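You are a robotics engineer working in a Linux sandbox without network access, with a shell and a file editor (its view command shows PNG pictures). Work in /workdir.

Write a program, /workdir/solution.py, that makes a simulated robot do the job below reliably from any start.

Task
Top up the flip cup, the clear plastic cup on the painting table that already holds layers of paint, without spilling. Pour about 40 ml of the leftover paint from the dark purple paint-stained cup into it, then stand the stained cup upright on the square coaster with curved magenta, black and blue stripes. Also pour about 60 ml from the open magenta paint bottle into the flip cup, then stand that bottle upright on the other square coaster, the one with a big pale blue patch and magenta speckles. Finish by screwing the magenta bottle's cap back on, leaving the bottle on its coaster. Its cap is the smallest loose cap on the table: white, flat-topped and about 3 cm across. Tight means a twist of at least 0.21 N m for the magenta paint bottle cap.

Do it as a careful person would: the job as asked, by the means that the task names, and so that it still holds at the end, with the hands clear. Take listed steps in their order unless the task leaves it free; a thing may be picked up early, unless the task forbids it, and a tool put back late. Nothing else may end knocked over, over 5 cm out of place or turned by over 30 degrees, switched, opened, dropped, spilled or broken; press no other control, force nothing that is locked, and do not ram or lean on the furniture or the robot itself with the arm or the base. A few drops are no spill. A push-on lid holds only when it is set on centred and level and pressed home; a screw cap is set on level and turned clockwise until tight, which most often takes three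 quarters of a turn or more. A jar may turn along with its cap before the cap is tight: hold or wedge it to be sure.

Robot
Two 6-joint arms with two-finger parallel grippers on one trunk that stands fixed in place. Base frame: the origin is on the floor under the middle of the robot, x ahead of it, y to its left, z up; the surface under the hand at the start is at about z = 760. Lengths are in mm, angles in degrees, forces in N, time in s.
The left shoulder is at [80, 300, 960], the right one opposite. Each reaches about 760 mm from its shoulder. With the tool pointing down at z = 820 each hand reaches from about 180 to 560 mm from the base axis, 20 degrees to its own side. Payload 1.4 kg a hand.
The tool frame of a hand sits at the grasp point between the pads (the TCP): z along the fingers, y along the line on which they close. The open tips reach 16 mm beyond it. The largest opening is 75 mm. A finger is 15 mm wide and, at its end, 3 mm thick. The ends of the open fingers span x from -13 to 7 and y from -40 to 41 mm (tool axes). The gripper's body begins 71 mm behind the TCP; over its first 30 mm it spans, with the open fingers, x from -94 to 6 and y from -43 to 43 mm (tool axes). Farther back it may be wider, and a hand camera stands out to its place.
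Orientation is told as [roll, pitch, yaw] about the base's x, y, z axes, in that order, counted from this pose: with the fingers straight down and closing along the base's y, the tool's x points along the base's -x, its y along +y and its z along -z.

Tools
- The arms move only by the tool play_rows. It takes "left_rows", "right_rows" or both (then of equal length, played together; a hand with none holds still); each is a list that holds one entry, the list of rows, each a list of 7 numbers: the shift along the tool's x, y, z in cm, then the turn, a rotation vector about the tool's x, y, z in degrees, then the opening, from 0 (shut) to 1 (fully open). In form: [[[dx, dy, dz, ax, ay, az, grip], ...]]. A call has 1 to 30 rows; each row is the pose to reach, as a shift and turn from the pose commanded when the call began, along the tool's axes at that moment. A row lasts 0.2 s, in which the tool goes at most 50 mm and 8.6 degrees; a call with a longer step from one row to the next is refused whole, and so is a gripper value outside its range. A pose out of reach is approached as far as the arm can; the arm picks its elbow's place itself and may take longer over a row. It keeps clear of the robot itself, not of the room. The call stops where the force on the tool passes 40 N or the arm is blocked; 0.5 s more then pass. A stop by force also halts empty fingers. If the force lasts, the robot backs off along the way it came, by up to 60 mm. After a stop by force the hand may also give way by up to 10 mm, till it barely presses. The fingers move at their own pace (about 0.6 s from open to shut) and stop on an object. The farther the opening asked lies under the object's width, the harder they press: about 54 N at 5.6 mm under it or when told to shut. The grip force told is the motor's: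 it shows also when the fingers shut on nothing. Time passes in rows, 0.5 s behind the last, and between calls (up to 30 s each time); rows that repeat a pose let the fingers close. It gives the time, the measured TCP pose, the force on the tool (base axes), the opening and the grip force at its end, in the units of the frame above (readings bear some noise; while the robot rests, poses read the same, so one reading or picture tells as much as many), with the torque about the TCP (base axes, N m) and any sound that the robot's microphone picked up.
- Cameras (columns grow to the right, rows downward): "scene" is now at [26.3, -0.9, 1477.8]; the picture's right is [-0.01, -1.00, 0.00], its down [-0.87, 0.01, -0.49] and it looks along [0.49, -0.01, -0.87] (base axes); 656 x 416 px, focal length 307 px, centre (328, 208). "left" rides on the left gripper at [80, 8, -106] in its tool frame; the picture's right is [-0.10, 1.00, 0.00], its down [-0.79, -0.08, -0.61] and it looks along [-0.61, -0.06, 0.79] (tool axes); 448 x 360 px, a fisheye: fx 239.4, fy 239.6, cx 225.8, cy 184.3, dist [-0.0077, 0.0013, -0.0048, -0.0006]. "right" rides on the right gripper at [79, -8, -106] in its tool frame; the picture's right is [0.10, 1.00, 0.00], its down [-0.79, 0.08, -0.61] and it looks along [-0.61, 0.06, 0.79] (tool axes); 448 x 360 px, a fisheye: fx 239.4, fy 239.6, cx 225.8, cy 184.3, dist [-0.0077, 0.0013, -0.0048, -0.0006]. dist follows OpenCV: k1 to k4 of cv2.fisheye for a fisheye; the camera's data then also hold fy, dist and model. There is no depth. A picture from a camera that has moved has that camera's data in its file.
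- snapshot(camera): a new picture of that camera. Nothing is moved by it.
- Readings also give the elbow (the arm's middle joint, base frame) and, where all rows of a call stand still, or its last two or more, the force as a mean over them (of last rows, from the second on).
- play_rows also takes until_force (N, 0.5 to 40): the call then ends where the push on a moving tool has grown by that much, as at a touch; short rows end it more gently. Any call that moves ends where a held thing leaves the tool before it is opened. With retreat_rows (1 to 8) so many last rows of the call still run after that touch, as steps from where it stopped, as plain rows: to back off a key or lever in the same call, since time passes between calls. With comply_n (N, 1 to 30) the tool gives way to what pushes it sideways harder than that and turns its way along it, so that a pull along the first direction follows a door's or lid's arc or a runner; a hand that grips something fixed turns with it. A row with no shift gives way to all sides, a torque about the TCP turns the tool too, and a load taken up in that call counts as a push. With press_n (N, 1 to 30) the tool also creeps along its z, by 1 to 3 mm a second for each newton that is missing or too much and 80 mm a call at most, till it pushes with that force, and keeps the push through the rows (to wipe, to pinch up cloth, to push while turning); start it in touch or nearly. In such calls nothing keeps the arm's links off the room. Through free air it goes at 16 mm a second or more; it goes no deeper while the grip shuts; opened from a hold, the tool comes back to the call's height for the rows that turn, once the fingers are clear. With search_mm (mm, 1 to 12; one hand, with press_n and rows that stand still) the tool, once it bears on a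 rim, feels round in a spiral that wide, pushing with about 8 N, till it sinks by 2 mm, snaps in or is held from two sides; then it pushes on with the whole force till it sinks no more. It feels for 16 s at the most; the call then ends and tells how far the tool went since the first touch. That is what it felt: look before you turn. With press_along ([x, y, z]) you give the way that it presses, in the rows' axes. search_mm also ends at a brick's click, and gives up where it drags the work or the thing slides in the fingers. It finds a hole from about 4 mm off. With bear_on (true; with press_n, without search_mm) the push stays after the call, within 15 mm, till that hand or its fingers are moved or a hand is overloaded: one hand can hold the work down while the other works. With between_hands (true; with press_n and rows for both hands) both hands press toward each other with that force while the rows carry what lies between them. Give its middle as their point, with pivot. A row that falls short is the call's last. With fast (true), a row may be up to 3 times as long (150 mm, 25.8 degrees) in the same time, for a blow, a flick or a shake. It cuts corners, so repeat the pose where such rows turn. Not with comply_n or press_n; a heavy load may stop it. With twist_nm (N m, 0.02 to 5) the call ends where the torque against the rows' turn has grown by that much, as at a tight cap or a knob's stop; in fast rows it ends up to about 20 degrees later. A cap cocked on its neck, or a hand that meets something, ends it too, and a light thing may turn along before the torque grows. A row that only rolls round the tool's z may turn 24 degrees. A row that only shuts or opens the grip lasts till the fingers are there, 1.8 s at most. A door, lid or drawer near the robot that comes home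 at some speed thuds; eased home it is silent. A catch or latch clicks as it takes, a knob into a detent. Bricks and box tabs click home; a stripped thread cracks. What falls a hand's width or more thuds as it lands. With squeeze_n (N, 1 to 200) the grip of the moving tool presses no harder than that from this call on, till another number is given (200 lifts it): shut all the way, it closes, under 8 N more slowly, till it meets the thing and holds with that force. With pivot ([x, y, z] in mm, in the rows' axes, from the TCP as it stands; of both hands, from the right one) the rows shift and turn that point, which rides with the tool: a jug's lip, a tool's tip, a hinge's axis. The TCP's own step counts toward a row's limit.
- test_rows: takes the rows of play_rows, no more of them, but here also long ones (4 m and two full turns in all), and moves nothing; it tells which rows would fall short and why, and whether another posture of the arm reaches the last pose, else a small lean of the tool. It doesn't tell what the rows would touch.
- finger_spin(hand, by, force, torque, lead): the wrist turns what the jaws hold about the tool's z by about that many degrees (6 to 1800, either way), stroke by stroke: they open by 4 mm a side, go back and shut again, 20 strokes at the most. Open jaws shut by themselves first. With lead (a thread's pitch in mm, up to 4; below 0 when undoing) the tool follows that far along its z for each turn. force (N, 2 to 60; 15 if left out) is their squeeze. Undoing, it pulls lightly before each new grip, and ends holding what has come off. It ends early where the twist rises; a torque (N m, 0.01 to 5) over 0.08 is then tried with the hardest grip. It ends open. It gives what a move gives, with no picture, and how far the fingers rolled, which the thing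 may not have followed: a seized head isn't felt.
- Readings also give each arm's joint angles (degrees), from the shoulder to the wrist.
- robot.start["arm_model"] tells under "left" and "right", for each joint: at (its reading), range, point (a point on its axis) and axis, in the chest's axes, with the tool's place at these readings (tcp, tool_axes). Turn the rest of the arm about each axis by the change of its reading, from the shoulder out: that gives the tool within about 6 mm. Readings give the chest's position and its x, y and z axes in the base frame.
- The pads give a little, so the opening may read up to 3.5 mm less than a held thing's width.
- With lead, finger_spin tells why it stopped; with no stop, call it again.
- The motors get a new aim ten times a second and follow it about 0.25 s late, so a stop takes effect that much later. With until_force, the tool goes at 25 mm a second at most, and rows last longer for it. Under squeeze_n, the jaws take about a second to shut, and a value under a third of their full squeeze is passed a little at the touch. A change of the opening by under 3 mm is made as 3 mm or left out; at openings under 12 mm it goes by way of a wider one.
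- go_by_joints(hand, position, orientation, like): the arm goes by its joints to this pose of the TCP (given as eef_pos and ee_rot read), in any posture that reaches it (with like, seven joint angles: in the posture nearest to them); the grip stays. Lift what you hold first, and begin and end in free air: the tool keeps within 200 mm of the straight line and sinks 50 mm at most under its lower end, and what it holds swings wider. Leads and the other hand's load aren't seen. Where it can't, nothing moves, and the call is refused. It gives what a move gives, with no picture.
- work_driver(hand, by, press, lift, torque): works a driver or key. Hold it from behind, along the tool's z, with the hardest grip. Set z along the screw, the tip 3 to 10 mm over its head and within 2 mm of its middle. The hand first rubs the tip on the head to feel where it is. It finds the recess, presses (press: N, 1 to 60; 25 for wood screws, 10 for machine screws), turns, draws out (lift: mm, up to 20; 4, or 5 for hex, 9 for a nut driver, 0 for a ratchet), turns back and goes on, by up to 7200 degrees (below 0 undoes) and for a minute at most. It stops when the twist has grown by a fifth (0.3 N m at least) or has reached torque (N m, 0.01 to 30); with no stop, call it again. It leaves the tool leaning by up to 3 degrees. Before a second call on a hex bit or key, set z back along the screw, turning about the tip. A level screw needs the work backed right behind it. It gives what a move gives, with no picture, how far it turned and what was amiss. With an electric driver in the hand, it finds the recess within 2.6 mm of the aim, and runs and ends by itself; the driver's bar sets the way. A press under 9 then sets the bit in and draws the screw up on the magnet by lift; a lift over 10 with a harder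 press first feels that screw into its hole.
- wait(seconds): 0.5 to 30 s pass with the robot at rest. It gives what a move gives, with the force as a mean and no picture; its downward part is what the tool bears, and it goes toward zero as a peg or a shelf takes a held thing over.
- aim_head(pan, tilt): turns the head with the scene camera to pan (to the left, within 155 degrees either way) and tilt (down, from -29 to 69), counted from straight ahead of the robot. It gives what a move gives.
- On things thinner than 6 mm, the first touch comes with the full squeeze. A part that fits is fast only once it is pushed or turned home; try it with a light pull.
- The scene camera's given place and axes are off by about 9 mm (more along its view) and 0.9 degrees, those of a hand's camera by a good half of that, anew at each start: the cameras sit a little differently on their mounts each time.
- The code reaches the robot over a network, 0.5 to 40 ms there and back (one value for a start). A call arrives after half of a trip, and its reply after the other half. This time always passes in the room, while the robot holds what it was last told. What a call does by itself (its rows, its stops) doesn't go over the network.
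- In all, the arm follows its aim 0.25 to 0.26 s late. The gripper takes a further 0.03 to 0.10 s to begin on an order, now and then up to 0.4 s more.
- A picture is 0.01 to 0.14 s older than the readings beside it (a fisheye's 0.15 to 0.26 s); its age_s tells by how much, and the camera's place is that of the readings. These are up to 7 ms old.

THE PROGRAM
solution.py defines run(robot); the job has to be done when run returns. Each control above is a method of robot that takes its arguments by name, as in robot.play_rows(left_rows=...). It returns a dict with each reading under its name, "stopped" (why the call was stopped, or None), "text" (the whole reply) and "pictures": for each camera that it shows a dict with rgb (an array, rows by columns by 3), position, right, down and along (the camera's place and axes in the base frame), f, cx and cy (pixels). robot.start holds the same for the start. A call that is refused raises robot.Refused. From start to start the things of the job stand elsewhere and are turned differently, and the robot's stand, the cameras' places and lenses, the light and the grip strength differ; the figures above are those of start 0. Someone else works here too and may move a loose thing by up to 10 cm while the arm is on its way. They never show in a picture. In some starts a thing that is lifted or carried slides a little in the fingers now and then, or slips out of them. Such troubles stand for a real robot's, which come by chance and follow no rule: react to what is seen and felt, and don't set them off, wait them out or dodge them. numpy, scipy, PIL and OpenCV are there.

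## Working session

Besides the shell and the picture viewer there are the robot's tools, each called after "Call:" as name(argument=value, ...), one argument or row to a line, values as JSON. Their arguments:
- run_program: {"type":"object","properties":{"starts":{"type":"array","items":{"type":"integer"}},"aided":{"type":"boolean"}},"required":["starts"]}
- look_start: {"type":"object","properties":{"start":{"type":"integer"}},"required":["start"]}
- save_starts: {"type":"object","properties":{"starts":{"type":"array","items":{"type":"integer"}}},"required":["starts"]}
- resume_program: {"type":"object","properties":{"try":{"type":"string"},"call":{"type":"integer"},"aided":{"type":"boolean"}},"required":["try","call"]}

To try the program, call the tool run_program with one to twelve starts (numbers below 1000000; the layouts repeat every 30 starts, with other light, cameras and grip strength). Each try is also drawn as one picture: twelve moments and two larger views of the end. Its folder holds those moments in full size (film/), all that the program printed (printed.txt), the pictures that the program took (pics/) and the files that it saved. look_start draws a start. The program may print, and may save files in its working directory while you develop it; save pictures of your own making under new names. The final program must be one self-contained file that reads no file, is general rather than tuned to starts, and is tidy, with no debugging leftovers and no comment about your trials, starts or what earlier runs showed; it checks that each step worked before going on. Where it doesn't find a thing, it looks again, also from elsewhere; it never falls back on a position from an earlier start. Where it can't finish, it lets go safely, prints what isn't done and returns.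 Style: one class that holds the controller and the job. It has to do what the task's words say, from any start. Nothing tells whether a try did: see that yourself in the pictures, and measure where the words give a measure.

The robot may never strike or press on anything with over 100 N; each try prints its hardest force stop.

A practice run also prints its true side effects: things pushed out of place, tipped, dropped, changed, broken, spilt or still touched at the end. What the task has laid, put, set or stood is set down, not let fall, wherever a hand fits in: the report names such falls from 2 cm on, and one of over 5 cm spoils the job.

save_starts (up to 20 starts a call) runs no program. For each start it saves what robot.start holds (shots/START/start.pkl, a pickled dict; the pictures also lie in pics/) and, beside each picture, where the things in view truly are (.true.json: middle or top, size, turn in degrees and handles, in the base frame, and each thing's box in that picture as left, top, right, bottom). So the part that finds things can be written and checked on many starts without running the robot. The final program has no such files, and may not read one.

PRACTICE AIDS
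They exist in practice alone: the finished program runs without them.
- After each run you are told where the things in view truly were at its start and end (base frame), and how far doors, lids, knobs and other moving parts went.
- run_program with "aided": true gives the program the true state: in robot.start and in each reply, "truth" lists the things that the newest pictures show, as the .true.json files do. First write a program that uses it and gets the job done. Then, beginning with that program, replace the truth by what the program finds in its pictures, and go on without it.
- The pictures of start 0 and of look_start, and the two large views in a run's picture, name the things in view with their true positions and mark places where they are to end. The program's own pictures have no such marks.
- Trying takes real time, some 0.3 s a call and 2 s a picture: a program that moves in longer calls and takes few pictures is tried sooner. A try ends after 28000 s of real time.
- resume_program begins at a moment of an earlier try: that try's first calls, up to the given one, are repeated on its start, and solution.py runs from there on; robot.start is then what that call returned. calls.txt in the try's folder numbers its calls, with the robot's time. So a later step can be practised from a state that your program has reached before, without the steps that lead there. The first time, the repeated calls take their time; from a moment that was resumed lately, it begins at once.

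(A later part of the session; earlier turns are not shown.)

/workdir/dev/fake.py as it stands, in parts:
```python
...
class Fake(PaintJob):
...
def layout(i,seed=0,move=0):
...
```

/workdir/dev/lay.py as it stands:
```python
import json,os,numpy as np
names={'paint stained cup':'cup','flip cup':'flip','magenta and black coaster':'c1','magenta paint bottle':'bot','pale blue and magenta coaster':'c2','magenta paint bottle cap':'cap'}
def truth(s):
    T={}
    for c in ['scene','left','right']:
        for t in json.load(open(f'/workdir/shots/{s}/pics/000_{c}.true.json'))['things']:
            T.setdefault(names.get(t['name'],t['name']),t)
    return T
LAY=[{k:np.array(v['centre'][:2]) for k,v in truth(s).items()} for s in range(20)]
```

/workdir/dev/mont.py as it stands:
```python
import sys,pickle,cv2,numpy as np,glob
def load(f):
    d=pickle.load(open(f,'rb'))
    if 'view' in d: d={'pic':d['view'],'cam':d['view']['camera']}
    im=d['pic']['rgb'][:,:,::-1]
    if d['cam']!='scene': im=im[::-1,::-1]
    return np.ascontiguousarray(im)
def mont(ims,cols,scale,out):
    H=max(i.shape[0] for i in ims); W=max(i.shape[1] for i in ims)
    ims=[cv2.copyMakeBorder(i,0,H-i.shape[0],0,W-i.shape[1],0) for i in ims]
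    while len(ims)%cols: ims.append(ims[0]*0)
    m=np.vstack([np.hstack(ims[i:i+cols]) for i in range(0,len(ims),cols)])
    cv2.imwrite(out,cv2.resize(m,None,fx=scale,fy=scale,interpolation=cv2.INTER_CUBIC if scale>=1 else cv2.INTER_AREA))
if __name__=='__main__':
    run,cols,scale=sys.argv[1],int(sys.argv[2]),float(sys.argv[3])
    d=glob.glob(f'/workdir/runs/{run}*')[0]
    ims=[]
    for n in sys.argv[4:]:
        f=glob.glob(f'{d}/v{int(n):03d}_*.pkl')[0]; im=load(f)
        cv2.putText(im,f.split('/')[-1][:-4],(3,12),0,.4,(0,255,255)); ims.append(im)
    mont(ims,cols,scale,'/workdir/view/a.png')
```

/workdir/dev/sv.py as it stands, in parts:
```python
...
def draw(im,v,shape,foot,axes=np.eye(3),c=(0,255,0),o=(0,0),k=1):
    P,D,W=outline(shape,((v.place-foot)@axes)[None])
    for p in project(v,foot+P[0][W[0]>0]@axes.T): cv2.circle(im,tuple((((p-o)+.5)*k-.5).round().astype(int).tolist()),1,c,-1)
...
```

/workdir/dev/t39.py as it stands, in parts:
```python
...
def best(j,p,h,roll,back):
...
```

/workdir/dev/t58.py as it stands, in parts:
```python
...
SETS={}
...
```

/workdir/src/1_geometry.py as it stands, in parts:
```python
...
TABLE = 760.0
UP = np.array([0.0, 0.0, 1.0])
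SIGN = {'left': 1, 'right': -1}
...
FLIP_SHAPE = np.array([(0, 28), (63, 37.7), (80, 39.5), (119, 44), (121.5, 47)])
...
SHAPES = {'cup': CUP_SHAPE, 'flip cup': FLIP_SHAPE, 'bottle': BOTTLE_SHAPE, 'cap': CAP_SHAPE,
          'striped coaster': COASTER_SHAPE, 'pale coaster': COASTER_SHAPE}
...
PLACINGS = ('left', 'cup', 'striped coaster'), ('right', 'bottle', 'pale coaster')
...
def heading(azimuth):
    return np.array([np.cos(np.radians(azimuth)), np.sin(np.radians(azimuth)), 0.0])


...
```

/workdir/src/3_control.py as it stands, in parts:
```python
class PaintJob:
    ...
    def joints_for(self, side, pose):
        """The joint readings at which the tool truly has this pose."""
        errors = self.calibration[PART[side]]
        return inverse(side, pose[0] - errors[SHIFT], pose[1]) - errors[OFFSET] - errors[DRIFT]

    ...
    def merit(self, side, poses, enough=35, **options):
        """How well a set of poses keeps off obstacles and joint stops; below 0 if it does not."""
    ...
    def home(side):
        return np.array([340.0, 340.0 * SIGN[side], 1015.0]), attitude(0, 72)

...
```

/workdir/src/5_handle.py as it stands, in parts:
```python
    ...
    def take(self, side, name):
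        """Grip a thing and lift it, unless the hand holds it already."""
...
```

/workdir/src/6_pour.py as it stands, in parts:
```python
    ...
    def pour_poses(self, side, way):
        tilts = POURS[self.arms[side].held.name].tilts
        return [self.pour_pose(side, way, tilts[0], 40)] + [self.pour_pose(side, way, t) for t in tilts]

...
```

```bash
cd /workdir/dev; for f in t54.py t56.py t57.py t58.py t60.py t61.py sub.py t48.py; do echo "#### $f"; cat $f; done
```

```text
#### t54.py
from t44 import *
RUNS=['019_start0','019_start1','019_start2','019_start3','020_start0','020_start2','020_start4','020_start6','029_start8','029_start14','029_start16','029_start19']
import os
if not os.path.exists('pours.pkl'):
    pickle.dump({r:pours2(r) for r in RUNS},open('pours.pkl','wb'))
PP=pickle.load(open('pours.pkl','rb'))
if __name__=='__main__':
  ims=[]
  for run in RUNS:
    for k in (0,1):
        f,v0,V=PP[run][k]; g=make_gauge(v0,f)
        L=[paint_level(g,v,50,100)[0] for v in V[:1]]; c0=g.creep.copy()
        for v in V: l=paint_level(g,v,50,100)[0]
        for v,l,c in ((V[0],L[0],c0),(V[-1],l,g.creep)):
            pts=grid_around(f+l*UP,42,.5); im=np.ascontiguousarray(sample(v.rgb,project(v0,pts)+c,cv2.INTER_CUBIC)[:,:,::-1]); cv2.putText(im,f'{run[:3]}_{run[9:]} {k} {l:.1f}',(2,10),0,.4,(0,0,255)); ims.append(im)
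  mont(ims,12,1,'/workdir/view/a.png')
#### t56.py
from t54 import *
RISE=np.arange(-3,30,.2); i0=15
def cell_setup(v0,f,L0,R,inner):
    disc=grid_around(np.zeros(3),R,1.0).reshape(-1,3); disc=disc[np.linalg.norm(disc,axis=1)<R]
    pts=disc[None]+(L0+RISE)[:,None,None]*UP
    rays=v0.place-f-pts; at=pts+rays*(FLIP_SHAPE[-1,0]-pts[...,2:])/rays[...,2:]
    r=np.hypot(at[...,0],at[...,1])
    return SimpleNamespace(px=project(v0,f+pts),direct=r<inner,total=np.zeros(len(disc)),count=np.zeros(len(disc)),rise=0)
def cell_level(S,v,creep):
    now=sample(blur(v.rgb[...,1].astype(np.float32),.6),S.px+creep)
    now=now/np.percentile(v.rgb[...,1],70)
    if not S.count.any(): k=i0; c=np.ones(len(RISE))
    else:
        first=S.total/(S.count+1e-9); w=S.direct&(S.count>0); n=w.sum(1,keepdims=True)+1e-9
        a=now-(now*w).sum(1,keepdims=True)/n; b=first-(first*w).sum(1,keepdims=True)/n
        c=(w*a*b).sum(1)/np.sqrt((w*a*a).sum(1)*(w*b*b).sum(1)+1e-9)
        k=np.argmax(c*(RISE>S.rise-2.5)*(RISE<S.rise+9))
    if c[k]>GOOD:
        S.rise=RISE[k]; w=S.direct[k]*(S.count<KEEP); S.total+=now[k]*w; S.count+=w
    return RISE[k],c[k]
GOOD=float(sys.argv[3]); KEEP=int(sys.argv[4])
for run in RUNS:
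    f,v0,V=PP[run][1]; g=make_gauge(v0,f); L0=paint_level(g,v0,55,80)[0]; S=cell_setup(v0,f,L0,*map(float,sys.argv[1:3])); R=[]; cell_level(S,v0,0)
    for v in V:
        l=paint_level(g,v,55,100)[0]; R.append((v.tilt,l-L0,*cell_level(S,v,g.creep)))
    R=np.array(R); i=max(int(np.argmax(R[:,2]>.9))-1,0) if R[:,2].max()>1 else len(R)-3
    print(run[:3],run[9:],'pre %.1f %.1f'%(R[:i,2].min(initial=0),R[:i,2].max(initial=0)),'min %.2f'%(R[:,3].min()),' '.join(f'{c:.1f}'+('' if m>.7 else f'({m*100:.0f})') for t,l,c,m in R[i:]),'| wall %.1f'%R[-1,1])
#### t57.py
from sv import *
L=pickle.load(open('own.pkl','rb'))[4:]
def tool_view(f):
    v,d=loadv(f); h,(p,A),w=d['held'][v.camera]
    v.place,v.axes=A.T@(v.place-p),A.T@v.axes; v.edges={}; v.level=60
    t=d['T'][NAMES[h.name]]
    return v,h,A.T@(np.array(t['centre'])-p),A,t['tilt']
PAIRS=[(tool_view(a),tool_view(b),a[14:24]) for a,b in zip(L[::2],L[1::2])]
if __name__=='__main__':
  ims=[]
  for (v,h,c,A,tt),(v2,h2,c2,A2,tt2),run in PAIRS:
    m=[np.ones_like(v.open)]
    t=time.time(); f,ax,m1,m0=fit_pose(h.name,[v],m,np.zeros(3),h.foot,h.axes,np.diag([3,3,3,2,2,2.]))
    t=time.time()-t
    sp=np.zeros((3,6)); sp[0,:3]=3*h.axes[:,0]; sp[1,:3]=7*h.axes[:,2]; sp[2,4]=10
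    f2,ax2,m2,m20=fit_pose(h.name,[v2],m,np.zeros(3),f,ax,sp)
    print(run,h.name,'%.2fs'%t,'ref',(f-h.foot)@h.axes,turn_vector(ax@h.axes.T)[1].round(1),np.round([m0,m1],2)*10,'| 2nd',(f2-f)@h.axes,turn_vector(ax2@ax.T)[1].round(1),np.round([m20,m2],2)*10,'| true d',(c2-c)@h.axes,'nom tilt %.1f'%np.degrees(np.arccos((A2@h.axes)[2,2])),tt2)
    for vv,ff,aa in ((v,f,ax),(v2,f2,ax2)):
        im=np.ascontiguousarray(vv.rgb[:,:,::-1]); draw(im,vv,SHAPES[h.name],h.foot,h.axes,(0,255,0)); draw(im,vv,SHAPES[h.name],ff,aa,(0,255,255)); ims.append(im[::-1,::-1])
  mont(ims[:12],4,1,'/workdir/view/a.png')
#### t58.py
from sv import *
def tool_view(f):
    v,d=loadv(f); h,(p,A),w=d['held'][v.camera]; name,az=v.var[:2]
    v.place,v.axes=A.T@(v.place-p),A.T@v.axes; v.edges={}; v.level=60
    t=d['T'][NAMES[name]]; v.name=name; v.width=w; v.tt=t['tilt']
    v.foot=A.T@(np.r_[t['centre'][:2],760.]+d['off']-p)*[1,0,1]; v.lean=A.T@turn([0,0,az]); v.nom=A.T@(d['things'][name]-p)*[1,0,1]
    return v
SETS={}
for s in (14,3,7):
    for f in sorted(glob.glob(f'/workdir/runs/030_start{s}/v*hold.pkl')):
        v=tool_view(f); SETS.setdefault((s,v.name),[]).append(v)
if __name__=='__main__':
    ims=[]
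    for key,idx in (((14,'bottle'),(0,2,3,9)),((3,'bottle'),(0,5,7,8)),((7,'cup'),(0,2,3,6))):
        for i in idx:
            v=SETS[key][i]; im=np.ascontiguousarray(v.rgb[:,:,::-1]); draw(im,v,SHAPES[v.name],v.foot,v.lean); im=im[::-1,::-1].copy(); cv2.putText(im,str(v.var[2:]),(3,12),0,.4,(0,255,255)); ims.append(im)
    mont(ims,4,1,'/workdir/view/b.png')
#### t60.py
from t58 import *
import t57
MODE=sys.argv[1]
def contour(shape,eyes,levels):
    reach=np.hypot(eyes[:,:1],eyes[:,1:2]); radii=np.interp(levels,*shape.T)
    slopes=(np.interp(levels+4,*shape.T)-np.interp(levels-4,*shape.T))/8
    sides=np.arccos(np.clip((radii+slopes*(eyes[:,2:]-levels))/reach,-1,1))
    angles=np.c_[sides,-sides]+np.arctan2(eyes[:,1:2],eyes[:,:1])
    out=np.dstack([np.cos(angles),np.sin(angles),0*angles])
    radii,levels,slopes=(np.r_[a,a][:,None] for a in (radii,levels,slopes))
    return out*radii+levels*UP,(out-slopes*UP)/np.hypot(1,slopes),out*slopes+UP
LV=np.r_[np.arange(22,90,5),np.arange(124,147,2.5)]
def score(name,v,feet,axes,sigma):
    T=lambda x:x@axes.transpose(0,2,1)
    if name=='cup':
        if ('m',sigma) not in v.edges: v.edges['m',sigma]=blur(np.log(v.rgb[...,0].astype(np.float32)+20),sigma)
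        m=v.edges['m',sigma]; N=ring(40)[None]; P=N*43.5+123*UP; d=.3+.3*sigma
    else:
        eyes=np.einsum('ni,nij->nj',v.place-feet,axes); P,N,D=contour(SHAPES[name],eyes,LV); d=-(.3+.5*sigma)
        if ('m',sigma) not in v.edges:
            r,g,b=np.moveaxis(blur(v.rgb.astype(np.float32),sigma),-1,0)
            v.edges['m',sigma]=np.log((r+10)/(g+10)) if 'log' in MODE else (r-g)/(blur(np.maximum(r-g,0),8)+10)*.5
        m=v.edges['m',sigma]
    a,b=(sample(m,project(v,feet[:,None]+T(P+k*d*N))) for k in (1,-1))
    s=np.tanh(float(sys.argv[2])*(a-b)*(a*b!=0)).mean(1)
    if name!='cup' and 'edge' in MODE: s=(s+edge_match(v,sigma,feet[:,None]+T(P),T(D)).mean(1))/2
    return s
def fit(name,v,foot,axes,spread):
    random=np.random.default_rng(0); mean,scatter=np.zeros(len(spread)),np.eye(len(spread))
    for sigma in (3.0,3.0,1.6,1.6,1.0,1.0,0.7,0.7,0.7):
        trials=random.multivariate_normal(mean,scatter,500); trials[0]=mean
        changes=trials@spread; R=Rotation.from_rotvec(changes[:,3:],degrees=True).as_matrix(); feet=changes[:,:3]+R@foot
        match=score(name,v,feet,R@axes,sigma)
        best=trials[np.argsort(0.004*(trials**2).sum(1)-match)[:40]]
        mean,scatter=best.mean(0),1.5*np.cov(best.T)+1e-4*np.eye(len(spread))
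    return feet[0],R[0]@axes,match[0],changes[0]
def reference(name,v,foot,axes):
    sp=np.diag([3,3,3,2,2,2.])[:3 if name=='cup' else 6]
    f,a,m,c=fit(name,v,foot,axes,sp); B=axes@a.T
    return (foot+B@(v.place-f),B@v.axes),m,c
def track(name,v,eye,foot,axes):
    w=SimpleNamespace(**vars(v)); w.place,w.axes=eye
    sp=np.zeros((3,6)); sp[0,:3]=8*axes[:,2]; sp[1,4]=13; sp[2,:3]=3*axes[:,0]
    return fit(name,w,foot,axes,sp[:2 if name=='cup' else 3])
def show(name,f,a,f0,a0):
    H=SHAPES[name][-1,0]; g=(-f0)@a0
    d=((f+a@g)-(f0+a0@g))@a0
    return np.array([turn_vector(a@a0.T)[1],d[0],d[2]])
if __name__=='__main__':
  for (s,name),V in SETS.items():
    if name not in sys.argv[3]: continue
    v0=V[0]; eye,m,c=reference(name,v0,v0.foot,v0.lean); print(s,name,'ref',c,round(m,2)); E=[]
    for v in V:
        t=time.time(); f,a,m,c=track(name,v,eye,v0.foot,v0.lean); t=time.time()-t
        E.append(np.r_[show(name,f,a,v.foot,v.lean),10*m])
    print(np.array(E).T)
  for (v,h,c,A,tt),(v2,h2,c2,A2,tt2),run in t57.PAIRS:
    if h.name not in sys.argv[3]: continue
    eye,m,_=reference(h.name,v,h.foot,h.axes); f,a,m2,_=track(h.name,v2,eye,h.foot,h.axes)
    print(run,show(h.name,f,a,h.foot,h.axes),np.array([m,m2])*10,'true d',(c2-c)@h.axes,'tilt %.1f'%np.degrees(np.arccos((A2@a)[2,2])),tt2,'%.2fs'%t)
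#### t61.py
import t60
from t60 import *
def track(name,v,eye,foot,axes):
    w=SimpleNamespace(**vars(v)); w.place,w.axes=eye; best=np.zeros(3)
    for reach,step,sigma in (((36,21),1.5,1.6),(2,.25,float(sys.argv[4]))):
        c=grid_around(best,reach,step).reshape(-1,3)
        R=Rotation.from_rotvec(c[:,:1]*[0,1,0],degrees=True).as_matrix(); feet=np.einsum('nij,nj->ni',R,foot+c[:,1:2]*axes[:,2])
        m=score(name,w,feet,R@axes,sigma); k=m.argmax(); best=c[k]
    return feet[k],R[k]@axes,m[k],best
for (s,name),V in SETS.items():
    if name not in sys.argv[3]: continue
    v0=V[0]; eye,m,c=reference(name,v0,v0.foot,v0.lean); E=[]
    for v in V:
        t=time.time(); f,a,m,c=track(name,v,eye,v0.foot,v0.lean); t=time.time()-t
        E.append(np.r_[show(name,f,a,v.foot,v.lean),10*m])
    print(np.array(E).T[[0,2,3]])
for (v,h,c,A,tt),(v2,h2,c2,A2,tt2),run in t57.PAIRS:
    if h.name not in sys.argv[3]: continue
    eye,m,_=reference(h.name,v,h.foot,h.axes); f,a,m2,_=track(h.name,v2,eye,h.foot,h.axes)
    print(run,show(h.name,f,a,h.foot,h.axes),np.array([m,m2])*10,'true d',(c2-c)@h.axes,'tilt %.1f'%np.degrees(np.arccos((A2@a)[2,2])),tt2,'%.2fs'%t)
#### sub.py
def sub(f,a,b):
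    f='/workdir/src/'+f; s=open(f).read(); assert s.count(a)==1,(f,s.count(a),a); open(f,'w').write(s.replace(a,b))
def between(f,a,b,new):
    f='/workdir/src/'+f; s=open(f).read(); i=s.index(a); k=s.index(b,i) if b else len(s); open(f,'w').write(s[:i]+new+s[k:])
#### t48.py
from t44 import *
from fake import Fake
import copy
class P(Fake):
    pour=PaintJob.pour
    def approach_flip_cup(s,side): return s.way,s.v0
    def snapshot(s,c):
        v=s.V[min(s.i,len(s.V)-1)]; s.i+=1; s.reading['time_s']=v.t+max(s.i-len(s.V),0); s.q[s.side]=s.joints_for(s.side,v.h[2]); return v
    def glide(s,side,pose,*a,**k): s.log.append(round(np.degrees(np.arccos((pose[1]@s.arms[side].held.axes)[2,2]))))
    def settle(s,*a): pass
    def go_home(s): pass
    def open_part(s,v): return s.v0.open
for run in ('019_start0','020_start2'):
    for k,(f,v0,V) in enumerate(pours2(run)):
        j=P({'flip cup':f},np.zeros(48)); side,h,p,w=V[0].h; j.side=side; j.arms[side].held=h; j.v0=v0; j.V=V; j.i=0; j.log=[]; j.level=v0.level; j.way=(-70,-130) if k==0 else (25,85)
        if k: j.missing={'cup':0}
        try: j.pour(side,h.name)
        except RuntimeError as e: print(e)
        print(run,k,j.log,j.i,len(V),j.missing)
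class C(Fake):
    screw=PaintJob.screw
    def swivel(s,foot,az,**o):
        a=s.cap_azimuth(); r=super().swivel(foot,az,**o); s.n+=bool(o); print(round(a),'->',round(s.cap_azimuth()),end='; ')
        return r[0],('the torque grew' if o and s.n>=s.N else None)
    def send(s,side,poses,**o):
        s.arms[side].aim=poses[-1]; s.reading['right_ft_torque'][2]+=.1
    def relax(s,side): s.arms[side].aim=s.read_pose(side)
from fake import layout
for N in (4,1):
    j=C(*layout(0)); j.n=0; j.N=N; j.reading['right_ft_torque']=[0,0,0]; j.things['bottle']=j.things['pale coaster']+7*UP
    try: j.close_bottle(); j.inspect()
    except RuntimeError as e: print(e); j.let_go(); print(j.things['cap'],j.pose('right')[0],j.pose('left')[0])
```

```bash
cd /workdir; ls; ls runs 2>/dev/null | tail -30; cat src/exp.py; cat dev/base.py | head -60; nproc
```

```text
__pycache__
dev
pics
runs
shots
solution.py
src
start0
view
015_start9
016_start1
017_start0
017_start1
017_start2
017_start3
018_start0
019_start0
019_start1
019_start2
019_start3
020_start0
020_start2
020_start4
020_start6
021_start6
022_start6
023_start6
024_start2
025_start2
026_start0
027_start0
028_start4
029_start14
029_start16
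029_start19
029_start8
030_start14
030_start3
030_start7
def experiment(j):
    j.survey()
    for side,name,V in (('right','bottle',[(12,0,112),(12,0,118),(12,0,98),(12,6,105),(12,-6,105),(18,0,105),(25,0,105),(33,0,108),(41,0,110),(7,0,110)]),
                        ('left','cup',[(42,1,30),(42,1,42),(42,6,35),(42,-4,35),(39,1,38),(36,1,43),(45,1,35)])):
        g=GRASPS[name]; az=j.grip(side,name,[g]); foot=j.things[name]
        v=j.snapshot(side); v.open=j.open_part(v); v.var=(name,az,g.pitch,*g.way[-1]); j.save(v,'hold')
        for pitch,back,up in V:
            j.set_grip(side,1.0)
            pose=foot-back*heading(az)+up*UP,attitude(az,pitch,g.roll)
            j.glide(side,pose,0.35); j.settle(side,pose,2)
            j.set_grip(side,0.0,squeeze_n=g.squeeze)
            v=j.snapshot(side); v.open=j.open_part(v); v.var=(name,az,pitch,back,up); j.save(v,'hold')
        j.set_grip(side,1.0)
        for pose in j.way_in(g,foot,az)[::-1]: j.glide(side,pose)
        j.go_home()
import pickle, time, json
class Base:
    def __init__(s,robot):
        s.r=robot; s.last=robot.start; s.log=[]; s.n=0
        s.cmd={h:s.pose(h) for h in('left','right')}
        s.grip={'left':1.,'right':1.}
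        s.T={t['name']:t for t in robot.start.get('truth',[])}
    def pose(s,h): return np.array(s.last[h+'_eef_pos'],float),from_rpy(s.last[h+'_ee_rot'])
    def take(s,rep):
        s.last={**s.last,**rep}
        for t in rep.get('truth',[]) or []: s.T[t['name']]=t
        return rep
    def rows(s,h,path,grip=None,step=30.,turn=6.):
        p0,R0_=s.cmd[h]; out=[]; pa,Ra=p0,R0_
        g=s.grip[h] if grip is None else grip
        for pb,Rb in path:
            w=rvec(Ra.T@Rb); n=max(1,int(np.ceil(max(np.linalg.norm(pb-pa)/step,np.linalg.norm(w)/turn))))
            for k in range(1,n+1): out.append((pa+(pb-pa)*k/n,Ra@rv(w*k/n)))
            pa,Ra=pb,Rb
        return out,g
    def move(s,h,p,R,grip=None,step=30.,turn=6.,hold=0,**kw):
        ps,g=s.rows(h,[(np.array(p,float),R)],grip,step,turn); s.grip[h]=g
        ps+=[ps[-1]]*hold
        for i in range(0,len(ps),30):
            p0,R0_=s.cmd[h]
            rows=[[*(R0_.T@(a-p0)/10),*rvec(R0_.T@B),g] for a,B in ps[i:i+30]]
            rep=s.take(s.r.play_rows(**{h+'_rows':[[[float(x) for x in r] for r in rows]]},**kw))
            s.cmd[h]=ps[i:i+30][-1]
            if rep['stopped']:
                print('STOP',rep['stopped']); s.cmd[h]=s.pose(h); break
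        s.show(h)
        return rep
    def show(s,h,tag=''):
        a,B=s.pose(h); p,R=s.cmd[h]
        print(tag,h,'t',s.last['time_s'],'cmd',np.round(p,1),'err',np.round(a-p,1),np.round(rvec(B@R.T),1),'F',s.last[h+'_wrist_force'],s.last[h+'_ft_torque'],'w',s.last[h+'_gripper_width'],s.last[h+'_grip_force'])
    def joints(s,h,p,R):
        q,m=ik(h,np.array(p,float),R)
        rep=s.take(s.r.go_by_joints(hand=h,position=[float(x) for x in p],orientation=[float(x) for x in to_rpy(R)],like=[float(x) for x in q]))
        s.cmd[h]=(np.array(p,float),R); s.show(h,'J'); return rep
    def snap(s,c,tag=''):
        rep=s.take(s.r.snapshot(camera=c)); pic=rep['pictures'][c]
        pickle.dump({'pic':pic,'cam':c,'read':{k:v for k,v in s.last.items() if k not in('pictures','arm_model','truth')},'T':dict(s.T),'tag':tag},open(f'v{s.n:03d}_{c}_{tag}.pkl','wb')); s.n+=1
        return pic
def frame(az,pitch,roll=0):
    return rv([0,0,az])@rv([0,pitch-90,0])@R0@rv([0,0,roll])
def look(h,target,dist,az,elev,off=18):
    R=frame(az,elev+off)
    d=rv([0,0,az])@np.array([np.cos(np.radians(elev)),0,-np.sin(np.radians(elev))])
    c=np.array(target,float)-dist*d
    return c-R@np.array([80,8 if h=='left' else -8,-106.]),R
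def follow(s,h,path,grip=None,step=30.,turn=6.,hold=0,**kw):
    ps,g=s.rows(h,path,grip,step,turn); s.grip[h]=g
    ps+=[ps[-1]]*hold
    for i in range(0,len(ps),30):
        p0,R0_=s.cmd[h]
        rows=[[*(R0_.T@(a-p0)/10),*rvec(R0_.T@B),g] for a,B in ps[i:i+30]]
        rep=s.take(s.r.play_rows(**{h+'_rows':[[[float(x) for x in r] for r in rows]]},**kw))
        s.cmd[h]=ps[i:i+30][-1]
        if rep['stopped']:
            print('STOP',rep['stopped']); s.cmd[h]=s.pose(h); break
2
```

```bash
cd /workdir; grep -n "pour \|hold\|==\|PRINT\|plan_pour\|>>" runs/029_start14/log.txt | cut -c1-200 | sed -n 1,140p | awk 'NR>38' | head -70
```

```text
75:[147 194] == pour right bottle
76:[147 194] == take right bottle
81:[155 202] == reach_for right bottle 19
85:[169 220] == plan_pour right
86:[169 220]   -> plan_pour (45, 90) 0s
90:[177 236]   hold bottle [56, 57] [0. 0.] err [ 3.5 -2.8  0.8] tilt 53.3 53 w 56.9
94:[180 240] == dose right 84.02622069913711
95:[181 240]   pour 59 [68.4  4.   0. ] 55.0 55
96:[183 241]   pour 60 [68.3  4.1  0. ] 57.0 57
97:[185 242]   pour 61 [68.3  4.   0. ] 58.8 59
98:[187 243]   pour 62 [68.3  4.   0. ] 60.8 61
99:[189 244]   pour 63 [68.3  4.1  0. ] 62.9 63
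100:[191 245]   pour 64 [68.4  3.8  0. ] 65.1 65
101:[193 246]   pour 65 [68.3  3.7  0. ] 66.9 67
102:[195 247]   pour 66 [68.5  3.8  0. ] 68.9 69
103:[197 248]   pour 67 [68.4  3.8  0. ] 71.0 71
104:[199 249]   pour 68 [68.4  3.9  0. ] 72.8 73
105:[201 250]   pour 69 [68.4  3.7  0. ] 75.1 75
106:[203 251]   pour 70 [68.3  3.7  0. ] 76.5 76
107:[205 252]   pour 71 [68.2  4.   0. ] 79.1 58
108:[207 253]   pour 72 [68.2  4.   0. ] 81.1 60
109:[209 254]   pour 73 [68.1  4.4  0. ] 83.0 62
110:[211 255]   pour 74 [67.9  4.4  0. ] 84.8 64
111:[213 256]   pour 75 [67.8  4.7  0. ] 86.8 66
112:[215 257]   pour 76 [68.   4.6  0. ] 88.7 67
113:[217 258]   pour 77 [67.9  4.5  0. ] 91.0 70
114:[219 259]   pour 78 [67.9  4.5  0. ] 92.9 71
115:[221 260]   pour 79 [68.1  4.5  0. ] 95.3 74
116:[223 261]   pour 80 [68.   4.4  0. ] 96.8 75
117:[225 262]   pour 81 [68.   4.4  0. ] 98.9 77
118:[227 263]   pour 82 [68.   4.4  0. ] 100.9 79
119:[229 264]   pour 83 [68.1  4.9  0. ] 103.0 81
120:[231 265]   pour 84 [68.1  5.5  0. ] 104.9 83
121:[233 266]   pour 85 [68.1  5.7  1. ] 106.8 84
122:[235 267]   pour 86 [68.1  8.3  1. ] 109.3 87
124:[238 273]   pour 87 [68.1  3.9  0. ] 57.1 38
136:[239 275] PRINT Trouble in pouring from the bottle: 62 ml from the bottle are still missing
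138:[240 280] == pour right bottle
139:[240 280] == take right bottle
140:[242 282] == plan_pour right
141:[242 282]   -> plan_pour (45, 90) 0s
147:[252 295]   hold bottle [91, 92] [0. 0.] err [-0.3 -6.3  2.8] tilt 55.4 37 w 56.5
151:[255 299] == dose right 84.15958459023263
152:[256 299]   pour 94 [68.   4.6  0. ] 54.8 37
153:[258 300]   pour 95 [68.1  4.5  0. ] 57.0 38
154:[260 301]   pour 96 [68.1  4.6  0. ] 58.7 40
155:[262 302]   pour 97 [68.1  4.5  0. ] 60.9 42
156:[264 303]   pour 98 [68.1  4.5  0. ] 63.1 44
157:[266 304]   pour 99 [68.   4.5  0. ] 64.7 45
158:[268 305]   pour 100 [68.1  4.4  0. ] 66.8 47
159:[270 306]   pour 101 [68.   4.6  0. ] 69.0 49
160:[272 307]   pour 102 [68.1  4.4  0. ] 70.7 51
161:[274 308]   pour 103 [68.1  4.5  0. ] 72.7 52
162:[276 309]   pour 104 [68.   4.5  0. ] 75.2 55
163:[278 310]   pour 105 [68.   4.4  0. ] 76.7 56
164:[280 311]   pour 106 [67.9  4.7  0. ] 79.2 58
165:[282 312]   pour 107 [68.   4.6  0. ] 80.7 60
166:[284 313]   pour 108 [68.2  4.3  0. ] 83.1 62
167:[286 314]   pour 109 [68.1  4.4  0. ] 84.8 64
168:[288 315]   pour 110 [68.   4.5  0. ] 86.9 66
169:[290 316]   pour 111 [67.9  4.7  0. ] 89.1 68
170:[292 316]   pour 112 [67.9  4.9  0. ] 90.7 69
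171:[294 318]   pour 113 [67.9  4.7  0. ] 93.2 72
172:[296 318]   pour 114 [68.   4.7  0. ] 94.9 73
173:[298 319]   pour 115 [68.   4.8  0. ] 96.8 75
174:[300 320]   pour 116 [68.   4.6  0. ] 99.1 77
175:[302 321]   pour 117 [68.   4.9  0. ] 100.5 79
176:[304 322]   pour 118 [68.   5.6  0. ] 103.1 81
177:[306 323]   pour 119 [68.1  5.9  0. ] 105.1 83
178:[308 324]   pour 120 [68.2  5.8  1. ] 107.0 85
```

```bash
cd /workdir/dev; export OMP_NUM_THREADS=1; time python3 t61.py linedge 2 bottle 1.0; cat sv.py | head -40
```

```text
[[-0.2 -0.2  0.4  0.3 -4.3  8.5  0.4  0.4  0.3 -3.2  1. ]
 [ 0.  -0.4  1.5  0.1 -6.7 12.2  0.5  0.1  1.5 -0.7  1. ]
 [ 6.1  5.3  5.9  6.2  5.8  4.9  4.9  5.5  5.1  5.   5. ]]
[[-0.3  2.4  4.3 -0.7 -5.   6.6  0.7 -0.7  0.5 -3.5  0.2]
 [ 0.   1.2  0.3 -0.3 -7.8  7.8 -0.4 -1.9 -0.4 -9.9 -0.4]
 [ 6.   4.6  4.1  5.6  5.4  4.2  5.8  5.5  5.3  4.7  5.4]]
[[  0.2  -0.1   0.6   0.1  -4.9   6.3   0.   -0.5  -1.3   0.6  -0.8]
 [  0.    0.2   1.8  -0.4  -7.   10.4  -1.6   0.4 -14.7  -1.2  -2. ]
 [  6.    6.1   5.9   6.    5.6   5.7   5.2   5.7   5.9   5.9   6.2]]
019_start0 [0.  0.  0.7] [9.9 6.3] true d [ 1.  -0.2 -0.1] tilt 4.6 5 0.07s
019_start1 [1.3 0.  2. ] [11.5  6.3] true d [ 0.  -1.1  0.5] tilt 2.0 2 0.07s
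019_start2 [-3.7  0.1 -1. ] [10.  6.] true d [-0.9 -5.1 -4.4] tilt 2.3 5 0.07s
019_start3 [0.3 0.  2.2] [8.3 5.9] true d [ 2.7  0.9 -0.7] tilt 3.8 4 0.07s
020_start0 [-0.8  0.  -0.2] [9.4 6.1] true d [1.8 0.6 0.3] tilt 5.6 6 0.07s
020_start2 [-6.8  0.7 -5.7] [10.6  6.4] true d [ 1.8 -3.7 -9.6] tilt 9.8 11 0.07s
020_start4 [-1.   0.1 -6.5] [11.5  6.4] true d [-3.4 -2.6 -8. ] tilt 7.3 8 0.07s
020_start6 [ 0.  -0.   0.2] [10.5  6.7] true d [-1.4 -0.2 -4.3] tilt 0.5 1 0.07s
import sys,pickle,glob,importlib.util,numpy as np,cv2,time
from mont import mont
np.set_printoptions(precision=1,suppress=True,linewidth=170)
src=''.join(open(f).read() for f in sorted(glob.glob('/workdir/src/[0-9]_*.py')))
exec(compile(src,'all','exec'))
NAMES={'cup':'paint stained cup','flip cup':'flip cup','striped coaster':'magenta and black coaster','bottle':'magenta paint bottle','pale coaster':'pale blue and magenta coaster','cap':'magenta paint bottle cap'}
def surveys(pat='015*'):
    for f in sorted(glob.glob(f'/workdir/runs/{pat}/survey.pkl'),key=lambda f:int(f.split('start')[1].split('/')[0])):
        d=pickle.load(open(f,'rb')); j=PaintJob.__new__(PaintJob); j.calibration=d['cal']; j.covariance=d['cov']; j.arms=d['arms']; j.scene=d['scene']; j.things={}
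        V=[d['scene']]+d['views']
        for v in V: j.place_camera(v,j.calibration); v.edges={}
        yield int(f.split('start')[1].split('/')[0]),j,V,{k:d['T'][n] for k,n in NAMES.items()}
def crop(v,P,mm,px=120):
    c=project(v,P); s=np.linalg.norm(P-v.place)/v.focal[0]; a=(np.arange(px)-px/2+.5)*mm/px/s
    g=np.dstack(np.meshgrid(a,a))*(1 if v.lens is None else -1)+c
    return np.ascontiguousarray(sample(v.rgb,g,cv2.INTER_CUBIC)[:,:,::-1])
def loadv(f):
    d=pickle.load(open(f,'rb')); v=SimpleNamespace(**d['view'])
    if v.open is not None: v.open=np.unpackbits(v.open)[:v.rgb.shape[0]*v.rgb.shape[1]].reshape(v.rgb.shape[:2]).astype(np.float32)
    return v,d
def draw(im,v,shape,foot,axes=np.eye(3),c=(0,255,0),o=(0,0),k=1):
    P,D,W=outline(shape,((v.place-foot)@axes)[None])
    for p in project(v,foot+P[0][W[0]>0]@axes.T): cv2.circle(im,tuple((((p-o)+.5)*k-.5).round().astype(int).tolist()),1,c,-1)
def zoom(v,centre,half,k,mask=None):
    o=(np.array(centre)-half).astype(int); im=cv2.getRectSubPix(np.ascontiguousarray(v.rgb[:,:,::-1]),(2*half,2*half),tuple((o+half-.5).tolist()))
    if mask is not None:
        m=cv2.getRectSubPix(mask.astype(np.float32),(2*half,2*half),tuple((o+half-.5).tolist())); im[m<.5]=im[m<.5]*.6+np.array([70,0,0])
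    return cv2.resize(im,None,fx=k,fy=k,interpolation=cv2.INTER_CUBIC),o
real	0m5.349s
user	0m5.023s
sys	0m0.288s
```

```bash
cd /workdir/dev; export OMP_NUM_THREADS=1; cat > t62.py <<'E'
from t58 import *
ims=[]
for key,idx in (((7,'bottle'),(0,8,9)),((3,'bottle'),(0,2,9))):
    for i in idx:
        v=SETS[key][i]; im=np.ascontiguousarray(v.rgb[:,:,::-1]); draw(im,v,SHAPES[v.name],v.foot,v.lean); im=im[::-1,::-1].copy(); cv2.putText(im,str(v.var[2:]),(3,12),0,.4,(0,255,255)); ims.append(im)
mont(ims,3,1,'/workdir/view/a.png')
E
python3 t62.py
```

```text
(no output)
```

View /workdir/view/a.png

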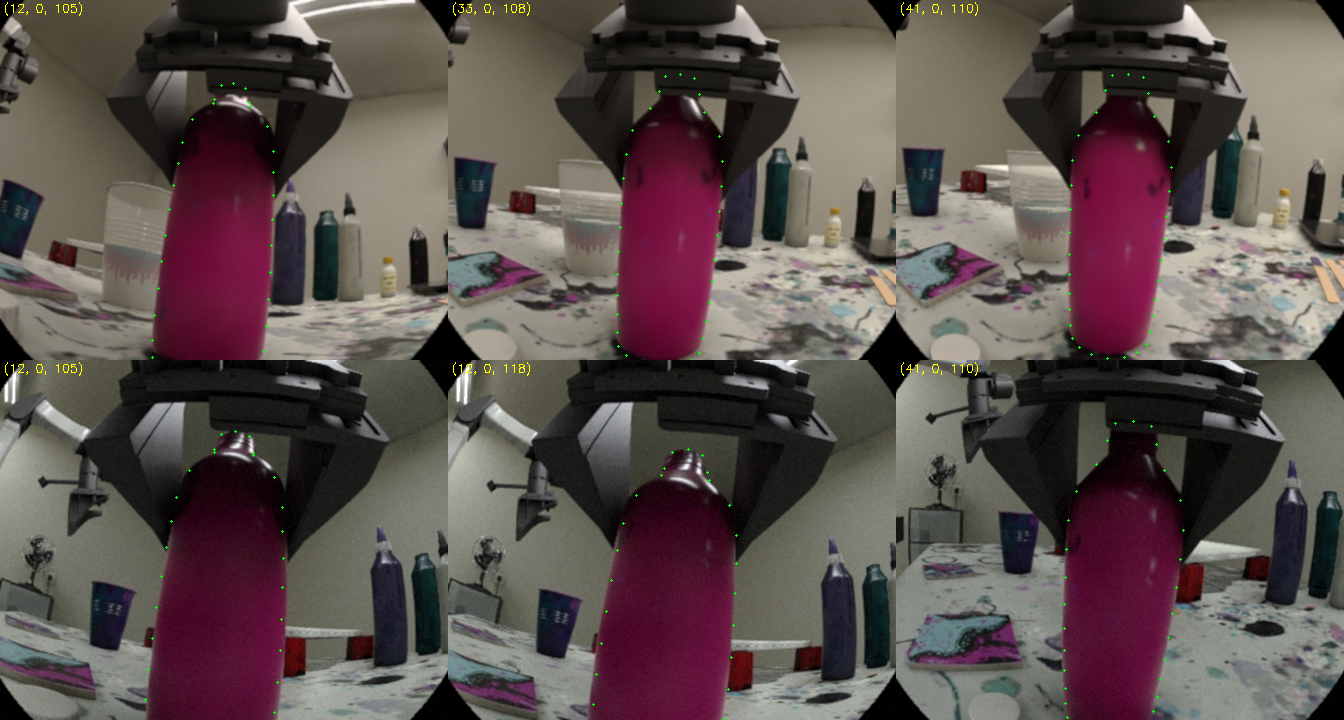

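```bash
cd /workdir/dev; export OMP_NUM_THREADS=1; cat fake.py; grep -h "> plan_pour" ../runs/0{19,20,29}*/log.txt | cut -c1-60 | tr '\n' ' '
```

```text
from sv import *
from lay import LAY
import traceback
KEY={'cup':'cup','flip cup':'flip','striped coaster':'c1','bottle':'bot','pale coaster':'c2','cap':'cap'}
class Fake(PaintJob):
    def __init__(s,things,cal):
        s.reading={'time_s':0,'left_gripper_width':75,'right_gripper_width':75}; s.calibration=cal; s.things=things; s.level=58; s.missing={}; s.notes=[]; s.gap=(99,''); s.rows=0
        s.arms={k:SimpleNamespace(aim=s.home(k),lag=np.zeros(6),grip=1.,held=None,mount=(np.array([80,8*SIGN[k],-106.]),None)) for k in SIGN}
        s.q={k:s.joints_for(k,s.home(k)) for k in SIGN}; s.stage=''
    def mount(s,side,c): return s.arms[side].mount
    def joints(s,k): return s.q[k]
    def read_pose(s,k): return forward(k,s.q[k])
    def call(s,*a,**k): return {}
    def send(s,side,poses,**o):
        if 'search_mm' in o: p,a=s.pose(side); s.q[side]=s.joints_for(side,(p-14*UP,a))
    def follow(s,side,path,pace=1,**o):
        m=joint_margin(path)
        if m<0.3: s.notes.append(f'{s.stage}:limit{m:.0f}')
        s.q[side]=np.array(path[-1]); s.rows+=len(path)
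        if s.arms[side].grip>0: s.reading[side+'_gripper_width']=75*s.arms[side].grip
    def relax(s,side): pass
    def set_grip(s,side,o,**k):
        s.arms[side].grip=o; p=s.pose(side)[0]
        if o: s.reading[side+'_gripper_width']=75*o
        else:
            n=s.arms[side].held.name if s.arms[side].held else min(('cup','bottle','cap'),key=lambda n:np.linalg.norm((s.things.get(n,p+999)-p)[:2])); s.reading[side+'_gripper_width']={'cup':64,'bottle':56,'cap':31}[n]
    def look(s,c): return SimpleNamespace(place=np.array([0,0,999.]))
    def find(s,n,v): sys._getframe(1).f_code.co_name=='approach' and s.notes.append('w'); return True
    def glance(s): pass
    def check_hold(s,*a): pass
    def find_mouth(s,m): return m
    def search(s,n,*a): a[-1] in(12,120) or s.notes.append(f'{s.stage}:noview {n}'); return s.things[n],1
    def route(s,side,goal):
        p=super().route(side,goal)
        if p is not None:
            g=s.clearance(side,p).min()
            if g<s.gap[0]: s.gap=(round(g),s.stage+' '+side)
        return p
    def set_down(s,side,foot,az):
        s.glide(side,s.tool_pose(side,foot,turn([0,0,az]))); n=s.arms[side].held.name; s.notes.append(f'down {az}'); s.things[n]=foot; s.arms[side].held=None; s.release(side)
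    def reach_for(s,side,n,g,az): s.notes.append(f'{n} p{g.pitch} {az}/{s.grasp_merit(side,n,g,az):.1f}'); return super().reach_for(side,n,g,az)
    def pour(s,side,name):
        s.take(side,name); way,_=s.approach_flip_cup(side); P=s.pour_poses(side,way); w=OTHER[side]; p,a=s.pose(w); c=p+a@s.arms[w].mount[0]-s.things['flip cup']-70*UP
        s.notes.append(f'way{way}/{s.merit(side,P,ignore=["flip cup"]):.1f} cam{np.linalg.norm(c):.0f},{np.degrees(np.arctan2(c[1],c[0])):.0f}')
        s.go_home()
    def screw(s,foot,a,b):
        s.notes.append(f'stroke {a},{b}/{s.plan_strokes(s.spheres("left",s.joints("left")))[0]:.1f}'); s.swivel(foot,b); s.swivel(foot,a-8); return 270
def layout(i,seed=0,move=0):
    r=np.random.default_rng(seed*100+i); T={k:np.r_[LAY[i][v],760.] for k,v in KEY.items()}
    cal=np.zeros(48)
    if seed:
        for k in SIGN: cal[PART[k]][:15]=r.normal(size=15)*ARM_SPREAD[:15]*np.r_[[.8]*12,.5,.5,.5]
    if move:
        rad={'cup':47,'flip cup':47,'striped coaster':65,'pale coaster':65,'bottle':30,'cap':16}
        for _ in range(999):
            n=r.choice(list(T)); f=T[n]+heading(r.uniform(0,360))*r.uniform(50,100)
            if 290<f[0]<max(T[n][0],610) and all(np.linalg.norm(f-T[k])>rad[n]+rad[k]+15 for k in T if k!=n): T[n]=f; break
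    return T,cal
def trial(a):
    j=Fake(*layout(*a)); t=time.process_time()
    try:
        for j.stage,f in (('p1',lambda:j.pour('left','cup')),('s1',lambda:j.stand_on('left','cup','striped coaster')),('p2',lambda:j.pour('right','bottle')),('s2',lambda:j.stand_on('right','bottle','pale coaster')),('cap',j.close_bottle),('end',j.inspect)): f()
    except RuntimeError as e: j.notes.append(f'FAIL {j.stage} {e} L{[f.name+str(f.lineno) for f in traceback.extract_tb(e.__traceback__)][2:-1]}')
    return f'{a} gap{j.gap} '+' | '.join(j.notes)+f' {time.process_time()-t:.0f}s'
if __name__=='__main__':
    import multiprocessing as mp
    for r in mp.Pool(2).imap(trial,eval(sys.argv[1])): print(r,flush=True)
[51 97]   -> plan_pour (-75, -135) 0s [147 216]   -> plan_pour (25, 85) 0s [53 98]   -> plan_pour (-70, -130) 0s [155 222]   -> plan_pour (25, 85) 0s [55 97]   -> plan_pour (-80, -125) 0s [157 217]   -> plan_pour (30, 90) 0s [51 95]   -> plan_pour (-85, -130) 0s [157 224]   -> plan_pour (45, 90) 0s [56 98]   -> plan_pour (-75, -135) 0s [159 218]   -> plan_pour (25, 85) 0s [51 93]   -> plan_pour (-85, -130) 0s [152 212]   -> plan_pour (45, 90) 0s [55 96]   -> plan_pour (-65, -125) 0s [163 219]   -> plan_pour (10, 85) 0s [56 99]   -> plan_pour (-70, -130) 0s [158 220]   -> plan_pour (40, 85) 0s [60 103]   -> plan_pour (-80, -125) 0s [169 220]   -> plan_pour (45, 90) 0s [242 282]   -> plan_pour (45, 90) 0s [317 340]   -> plan_pour (45, 90) 0s [59 101]   -> plan_pour (-65, -110) 0s [178 250]   -> plan_pour (20, 95) 0s [55 97]   -> plan_pour (-75, -120) 0s [159 217]   -> plan_pour (45, 90) 0s [60 102]   -> plan_pour (-80, -140) 0s [166 222]   -> plan_pour (45, 90) 0s 
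```

```bash
cd /workdir/dev; export OMP_NUM_THREADS=1; cat > t63.py <<'E'
from fake import *
def tr(i):
    j=Fake(*layout(i,1)); out=[]
    for side,name,c in PLACINGS:
        j.take(side,name); held=j.arms[side].held; lip = held.foot + held.axes[:, 2] * SHAPES[held.name][-1, 0]; best={}
        for azimuth, aside in itertools.product(range(-130, 91, 5), (45, 60, 75, 90)):
            for way in ((azimuth, azimuth - aside), (azimuth, azimuth + aside)):
                across = -SIGN[side] * heading(way[1])[1]
                if across<0: continue
                poses=j.pour_poses(side,way); merit=j.merit(side,poses,ignore=['flip cup'],other=())
                fall = (poses[3][0] + poses[3][1] @ lip)[2] - TABLE - FLIP_SHAPE[-1, 0]
                best[aside]=max(best.get(aside,(-999,)),(merit-fall/300+across/5,merit,fall,way))
        out.append(' '.join(f'{a}:{b[1]:.2f},{b[2]:.0f},{b[3][0]},{b[3][1]}' for a,b in best.items()))
        j.things[name]=j.things[c]+7*UP; j.arms[side].held=None; j.q[side]=j.joints_for(side,j.home(side))
    return f'{i} '+' | '.join(out)
import multiprocessing as mp
for r in mp.Pool(2).imap(tr,range(0,20)): print(r,flush=True)
E
time python3 t63.py
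```

```text
0 45:0.66,66,-70,-115 60:0.87,65,-70,-130 75:0.87,66,-70,-145 90:0.97,71,-75,-165 | 60:1.00,57,25,85 75:1.00,63,10,85 90:0.71,77,0,90 45:0.93,53,45,90
1 45:0.78,66,-70,-115 60:0.87,65,-70,-130 75:0.86,66,-65,-140 90:0.98,71,-75,-165 | 60:1.00,57,25,85 75:1.00,63,10,85 90:0.57,77,0,90 45:0.75,53,50,95
2 45:0.97,66,-80,-125 60:0.87,65,-75,-135 75:0.87,66,-75,-150 90:1.00,71,-85,-175 | 60:1.00,57,30,90 75:1.00,63,15,90 90:0.75,77,10,100 45:1.00,53,45,90
3 45:0.87,66,-85,-130 60:0.87,65,-80,-140 75:0.86,66,-80,-155 90:0.93,71,-90,-180 | 60:1.00,57,30,90 75:1.00,63,15,90 90:0.81,77,5,95 45:1.00,53,45,90
4 45:0.70,66,-65,-110 60:0.87,65,-65,-125 75:0.87,66,-65,-140 90:0.93,71,-70,-160 | 60:0.61,57,40,100 75:0.97,63,10,85 90:0.43,77,80,170 45:-104.54,53,65,110
5 45:0.98,66,-80,-125 60:0.93,65,-75,-135 75:0.87,66,-75,-150 90:0.99,71,-80,-170 | 60:1.00,57,30,90 75:1.00,63,15,90 90:0.90,77,20,110 45:1.00,53,45,90
6 45:0.46,66,-75,-120 60:0.82,65,-80,-140 75:0.86,66,-80,-155 90:0.71,71,-80,-170 | 60:1.00,57,25,85 75:1.00,63,10,85 90:0.68,77,0,90 45:1.00,53,40,85
7 45:-109.44,66,-70,-115 60:0.72,65,-70,-130 75:0.83,66,-75,-150 90:0.82,71,-75,-165 | 60:1.00,57,25,85 75:1.00,63,10,85 90:0.71,77,0,90 45:1.00,53,40,85
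8 45:0.81,66,-75,-120 60:0.87,65,-75,-135 75:0.87,66,-70,-145 90:1.00,71,-80,-170 | 60:1.00,57,30,90 75:1.00,63,15,90 90:0.84,77,5,95 45:1.00,53,45,90
9 45:0.39,66,-70,-115 60:0.87,65,-70,-130 75:0.87,66,-70,-145 90:0.87,71,-75,-165 | 60:1.00,57,25,85 75:1.00,63,10,85 90:0.46,77,0,90 45:0.72,53,50,95
10 45:0.98,66,-80,-125 60:0.87,65,-75,-135 75:0.87,66,-75,-150 90:1.00,71,-85,-175 | 60:1.00,57,30,90 75:1.00,63,15,90 90:0.73,77,0,90 45:1.00,53,45,90
11 45:0.87,66,-70,-115 60:0.87,65,-65,-125 75:0.87,66,-60,-135 90:1.00,71,-70,-160 | 60:1.00,57,30,90 75:1.00,63,15,90 90:0.77,77,0,90 45:1.00,53,45,90
12 45:0.76,66,-65,-110 60:0.86,65,-60,-120 75:0.87,66,-60,-135 90:1.00,71,-65,-155 | 60:0.92,57,30,90 75:1.00,63,10,85 90:0.39,77,5,95 45:0.34,53,60,105
13 45:1.00,66,-85,-130 60:1.00,65,-80,-140 75:1.00,66,-75,-150 90:1.00,71,-80,-170 | 60:1.00,57,30,90 75:1.00,63,15,90 90:0.30,77,80,170 45:1.00,53,45,90
14 45:0.98,66,-80,-125 60:0.90,65,-75,-135 75:0.87,66,-75,-150 90:1.00,71,-85,-175 | 60:1.00,57,30,90 75:1.00,63,15,90 90:0.77,77,15,105 45:1.00,53,45,90
15 45:1.00,66,-75,-120 60:1.00,65,-70,-130 75:1.00,66,-70,-145 90:0.70,71,-90,-180 | 60:1.00,57,30,90 75:1.00,63,15,90 90:0.89,77,40,130 45:1.00,53,55,100
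16 45:1.00,66,-60,-105 60:0.93,65,-55,-115 75:0.87,66,-55,-130 90:1.00,71,-70,-160 | 60:0.84,57,45,105 75:1.00,63,20,95 90:0.63,77,15,105 45:0.25,53,75,120
17 45:0.82,66,-75,-120 60:0.87,65,-75,-135 75:0.87,66,-75,-150 90:0.95,71,-80,-170 | 60:1.00,57,25,85 75:1.00,63,10,85 90:0.63,77,0,90 45:0.77,53,50,95
18 45:1.00,66,-80,-125 60:1.00,65,-75,-135 75:1.00,66,-70,-145 90:0.90,71,-90,-180 | 60:1.00,57,30,90 75:1.00,63,15,90 90:0.71,77,90,180 45:1.00,53,45,90
19 45:0.93,66,-75,-120 60:0.86,65,-70,-130 75:0.87,66,-70,-145 90:1.00,71,-80,-170 | 60:1.00,57,30,90 75:1.00,63,15,90 90:0.57,77,15,105 45:1.00,53,45,90
real	0m17.415s
user	0m32.276s
sys	0m0.326s
```

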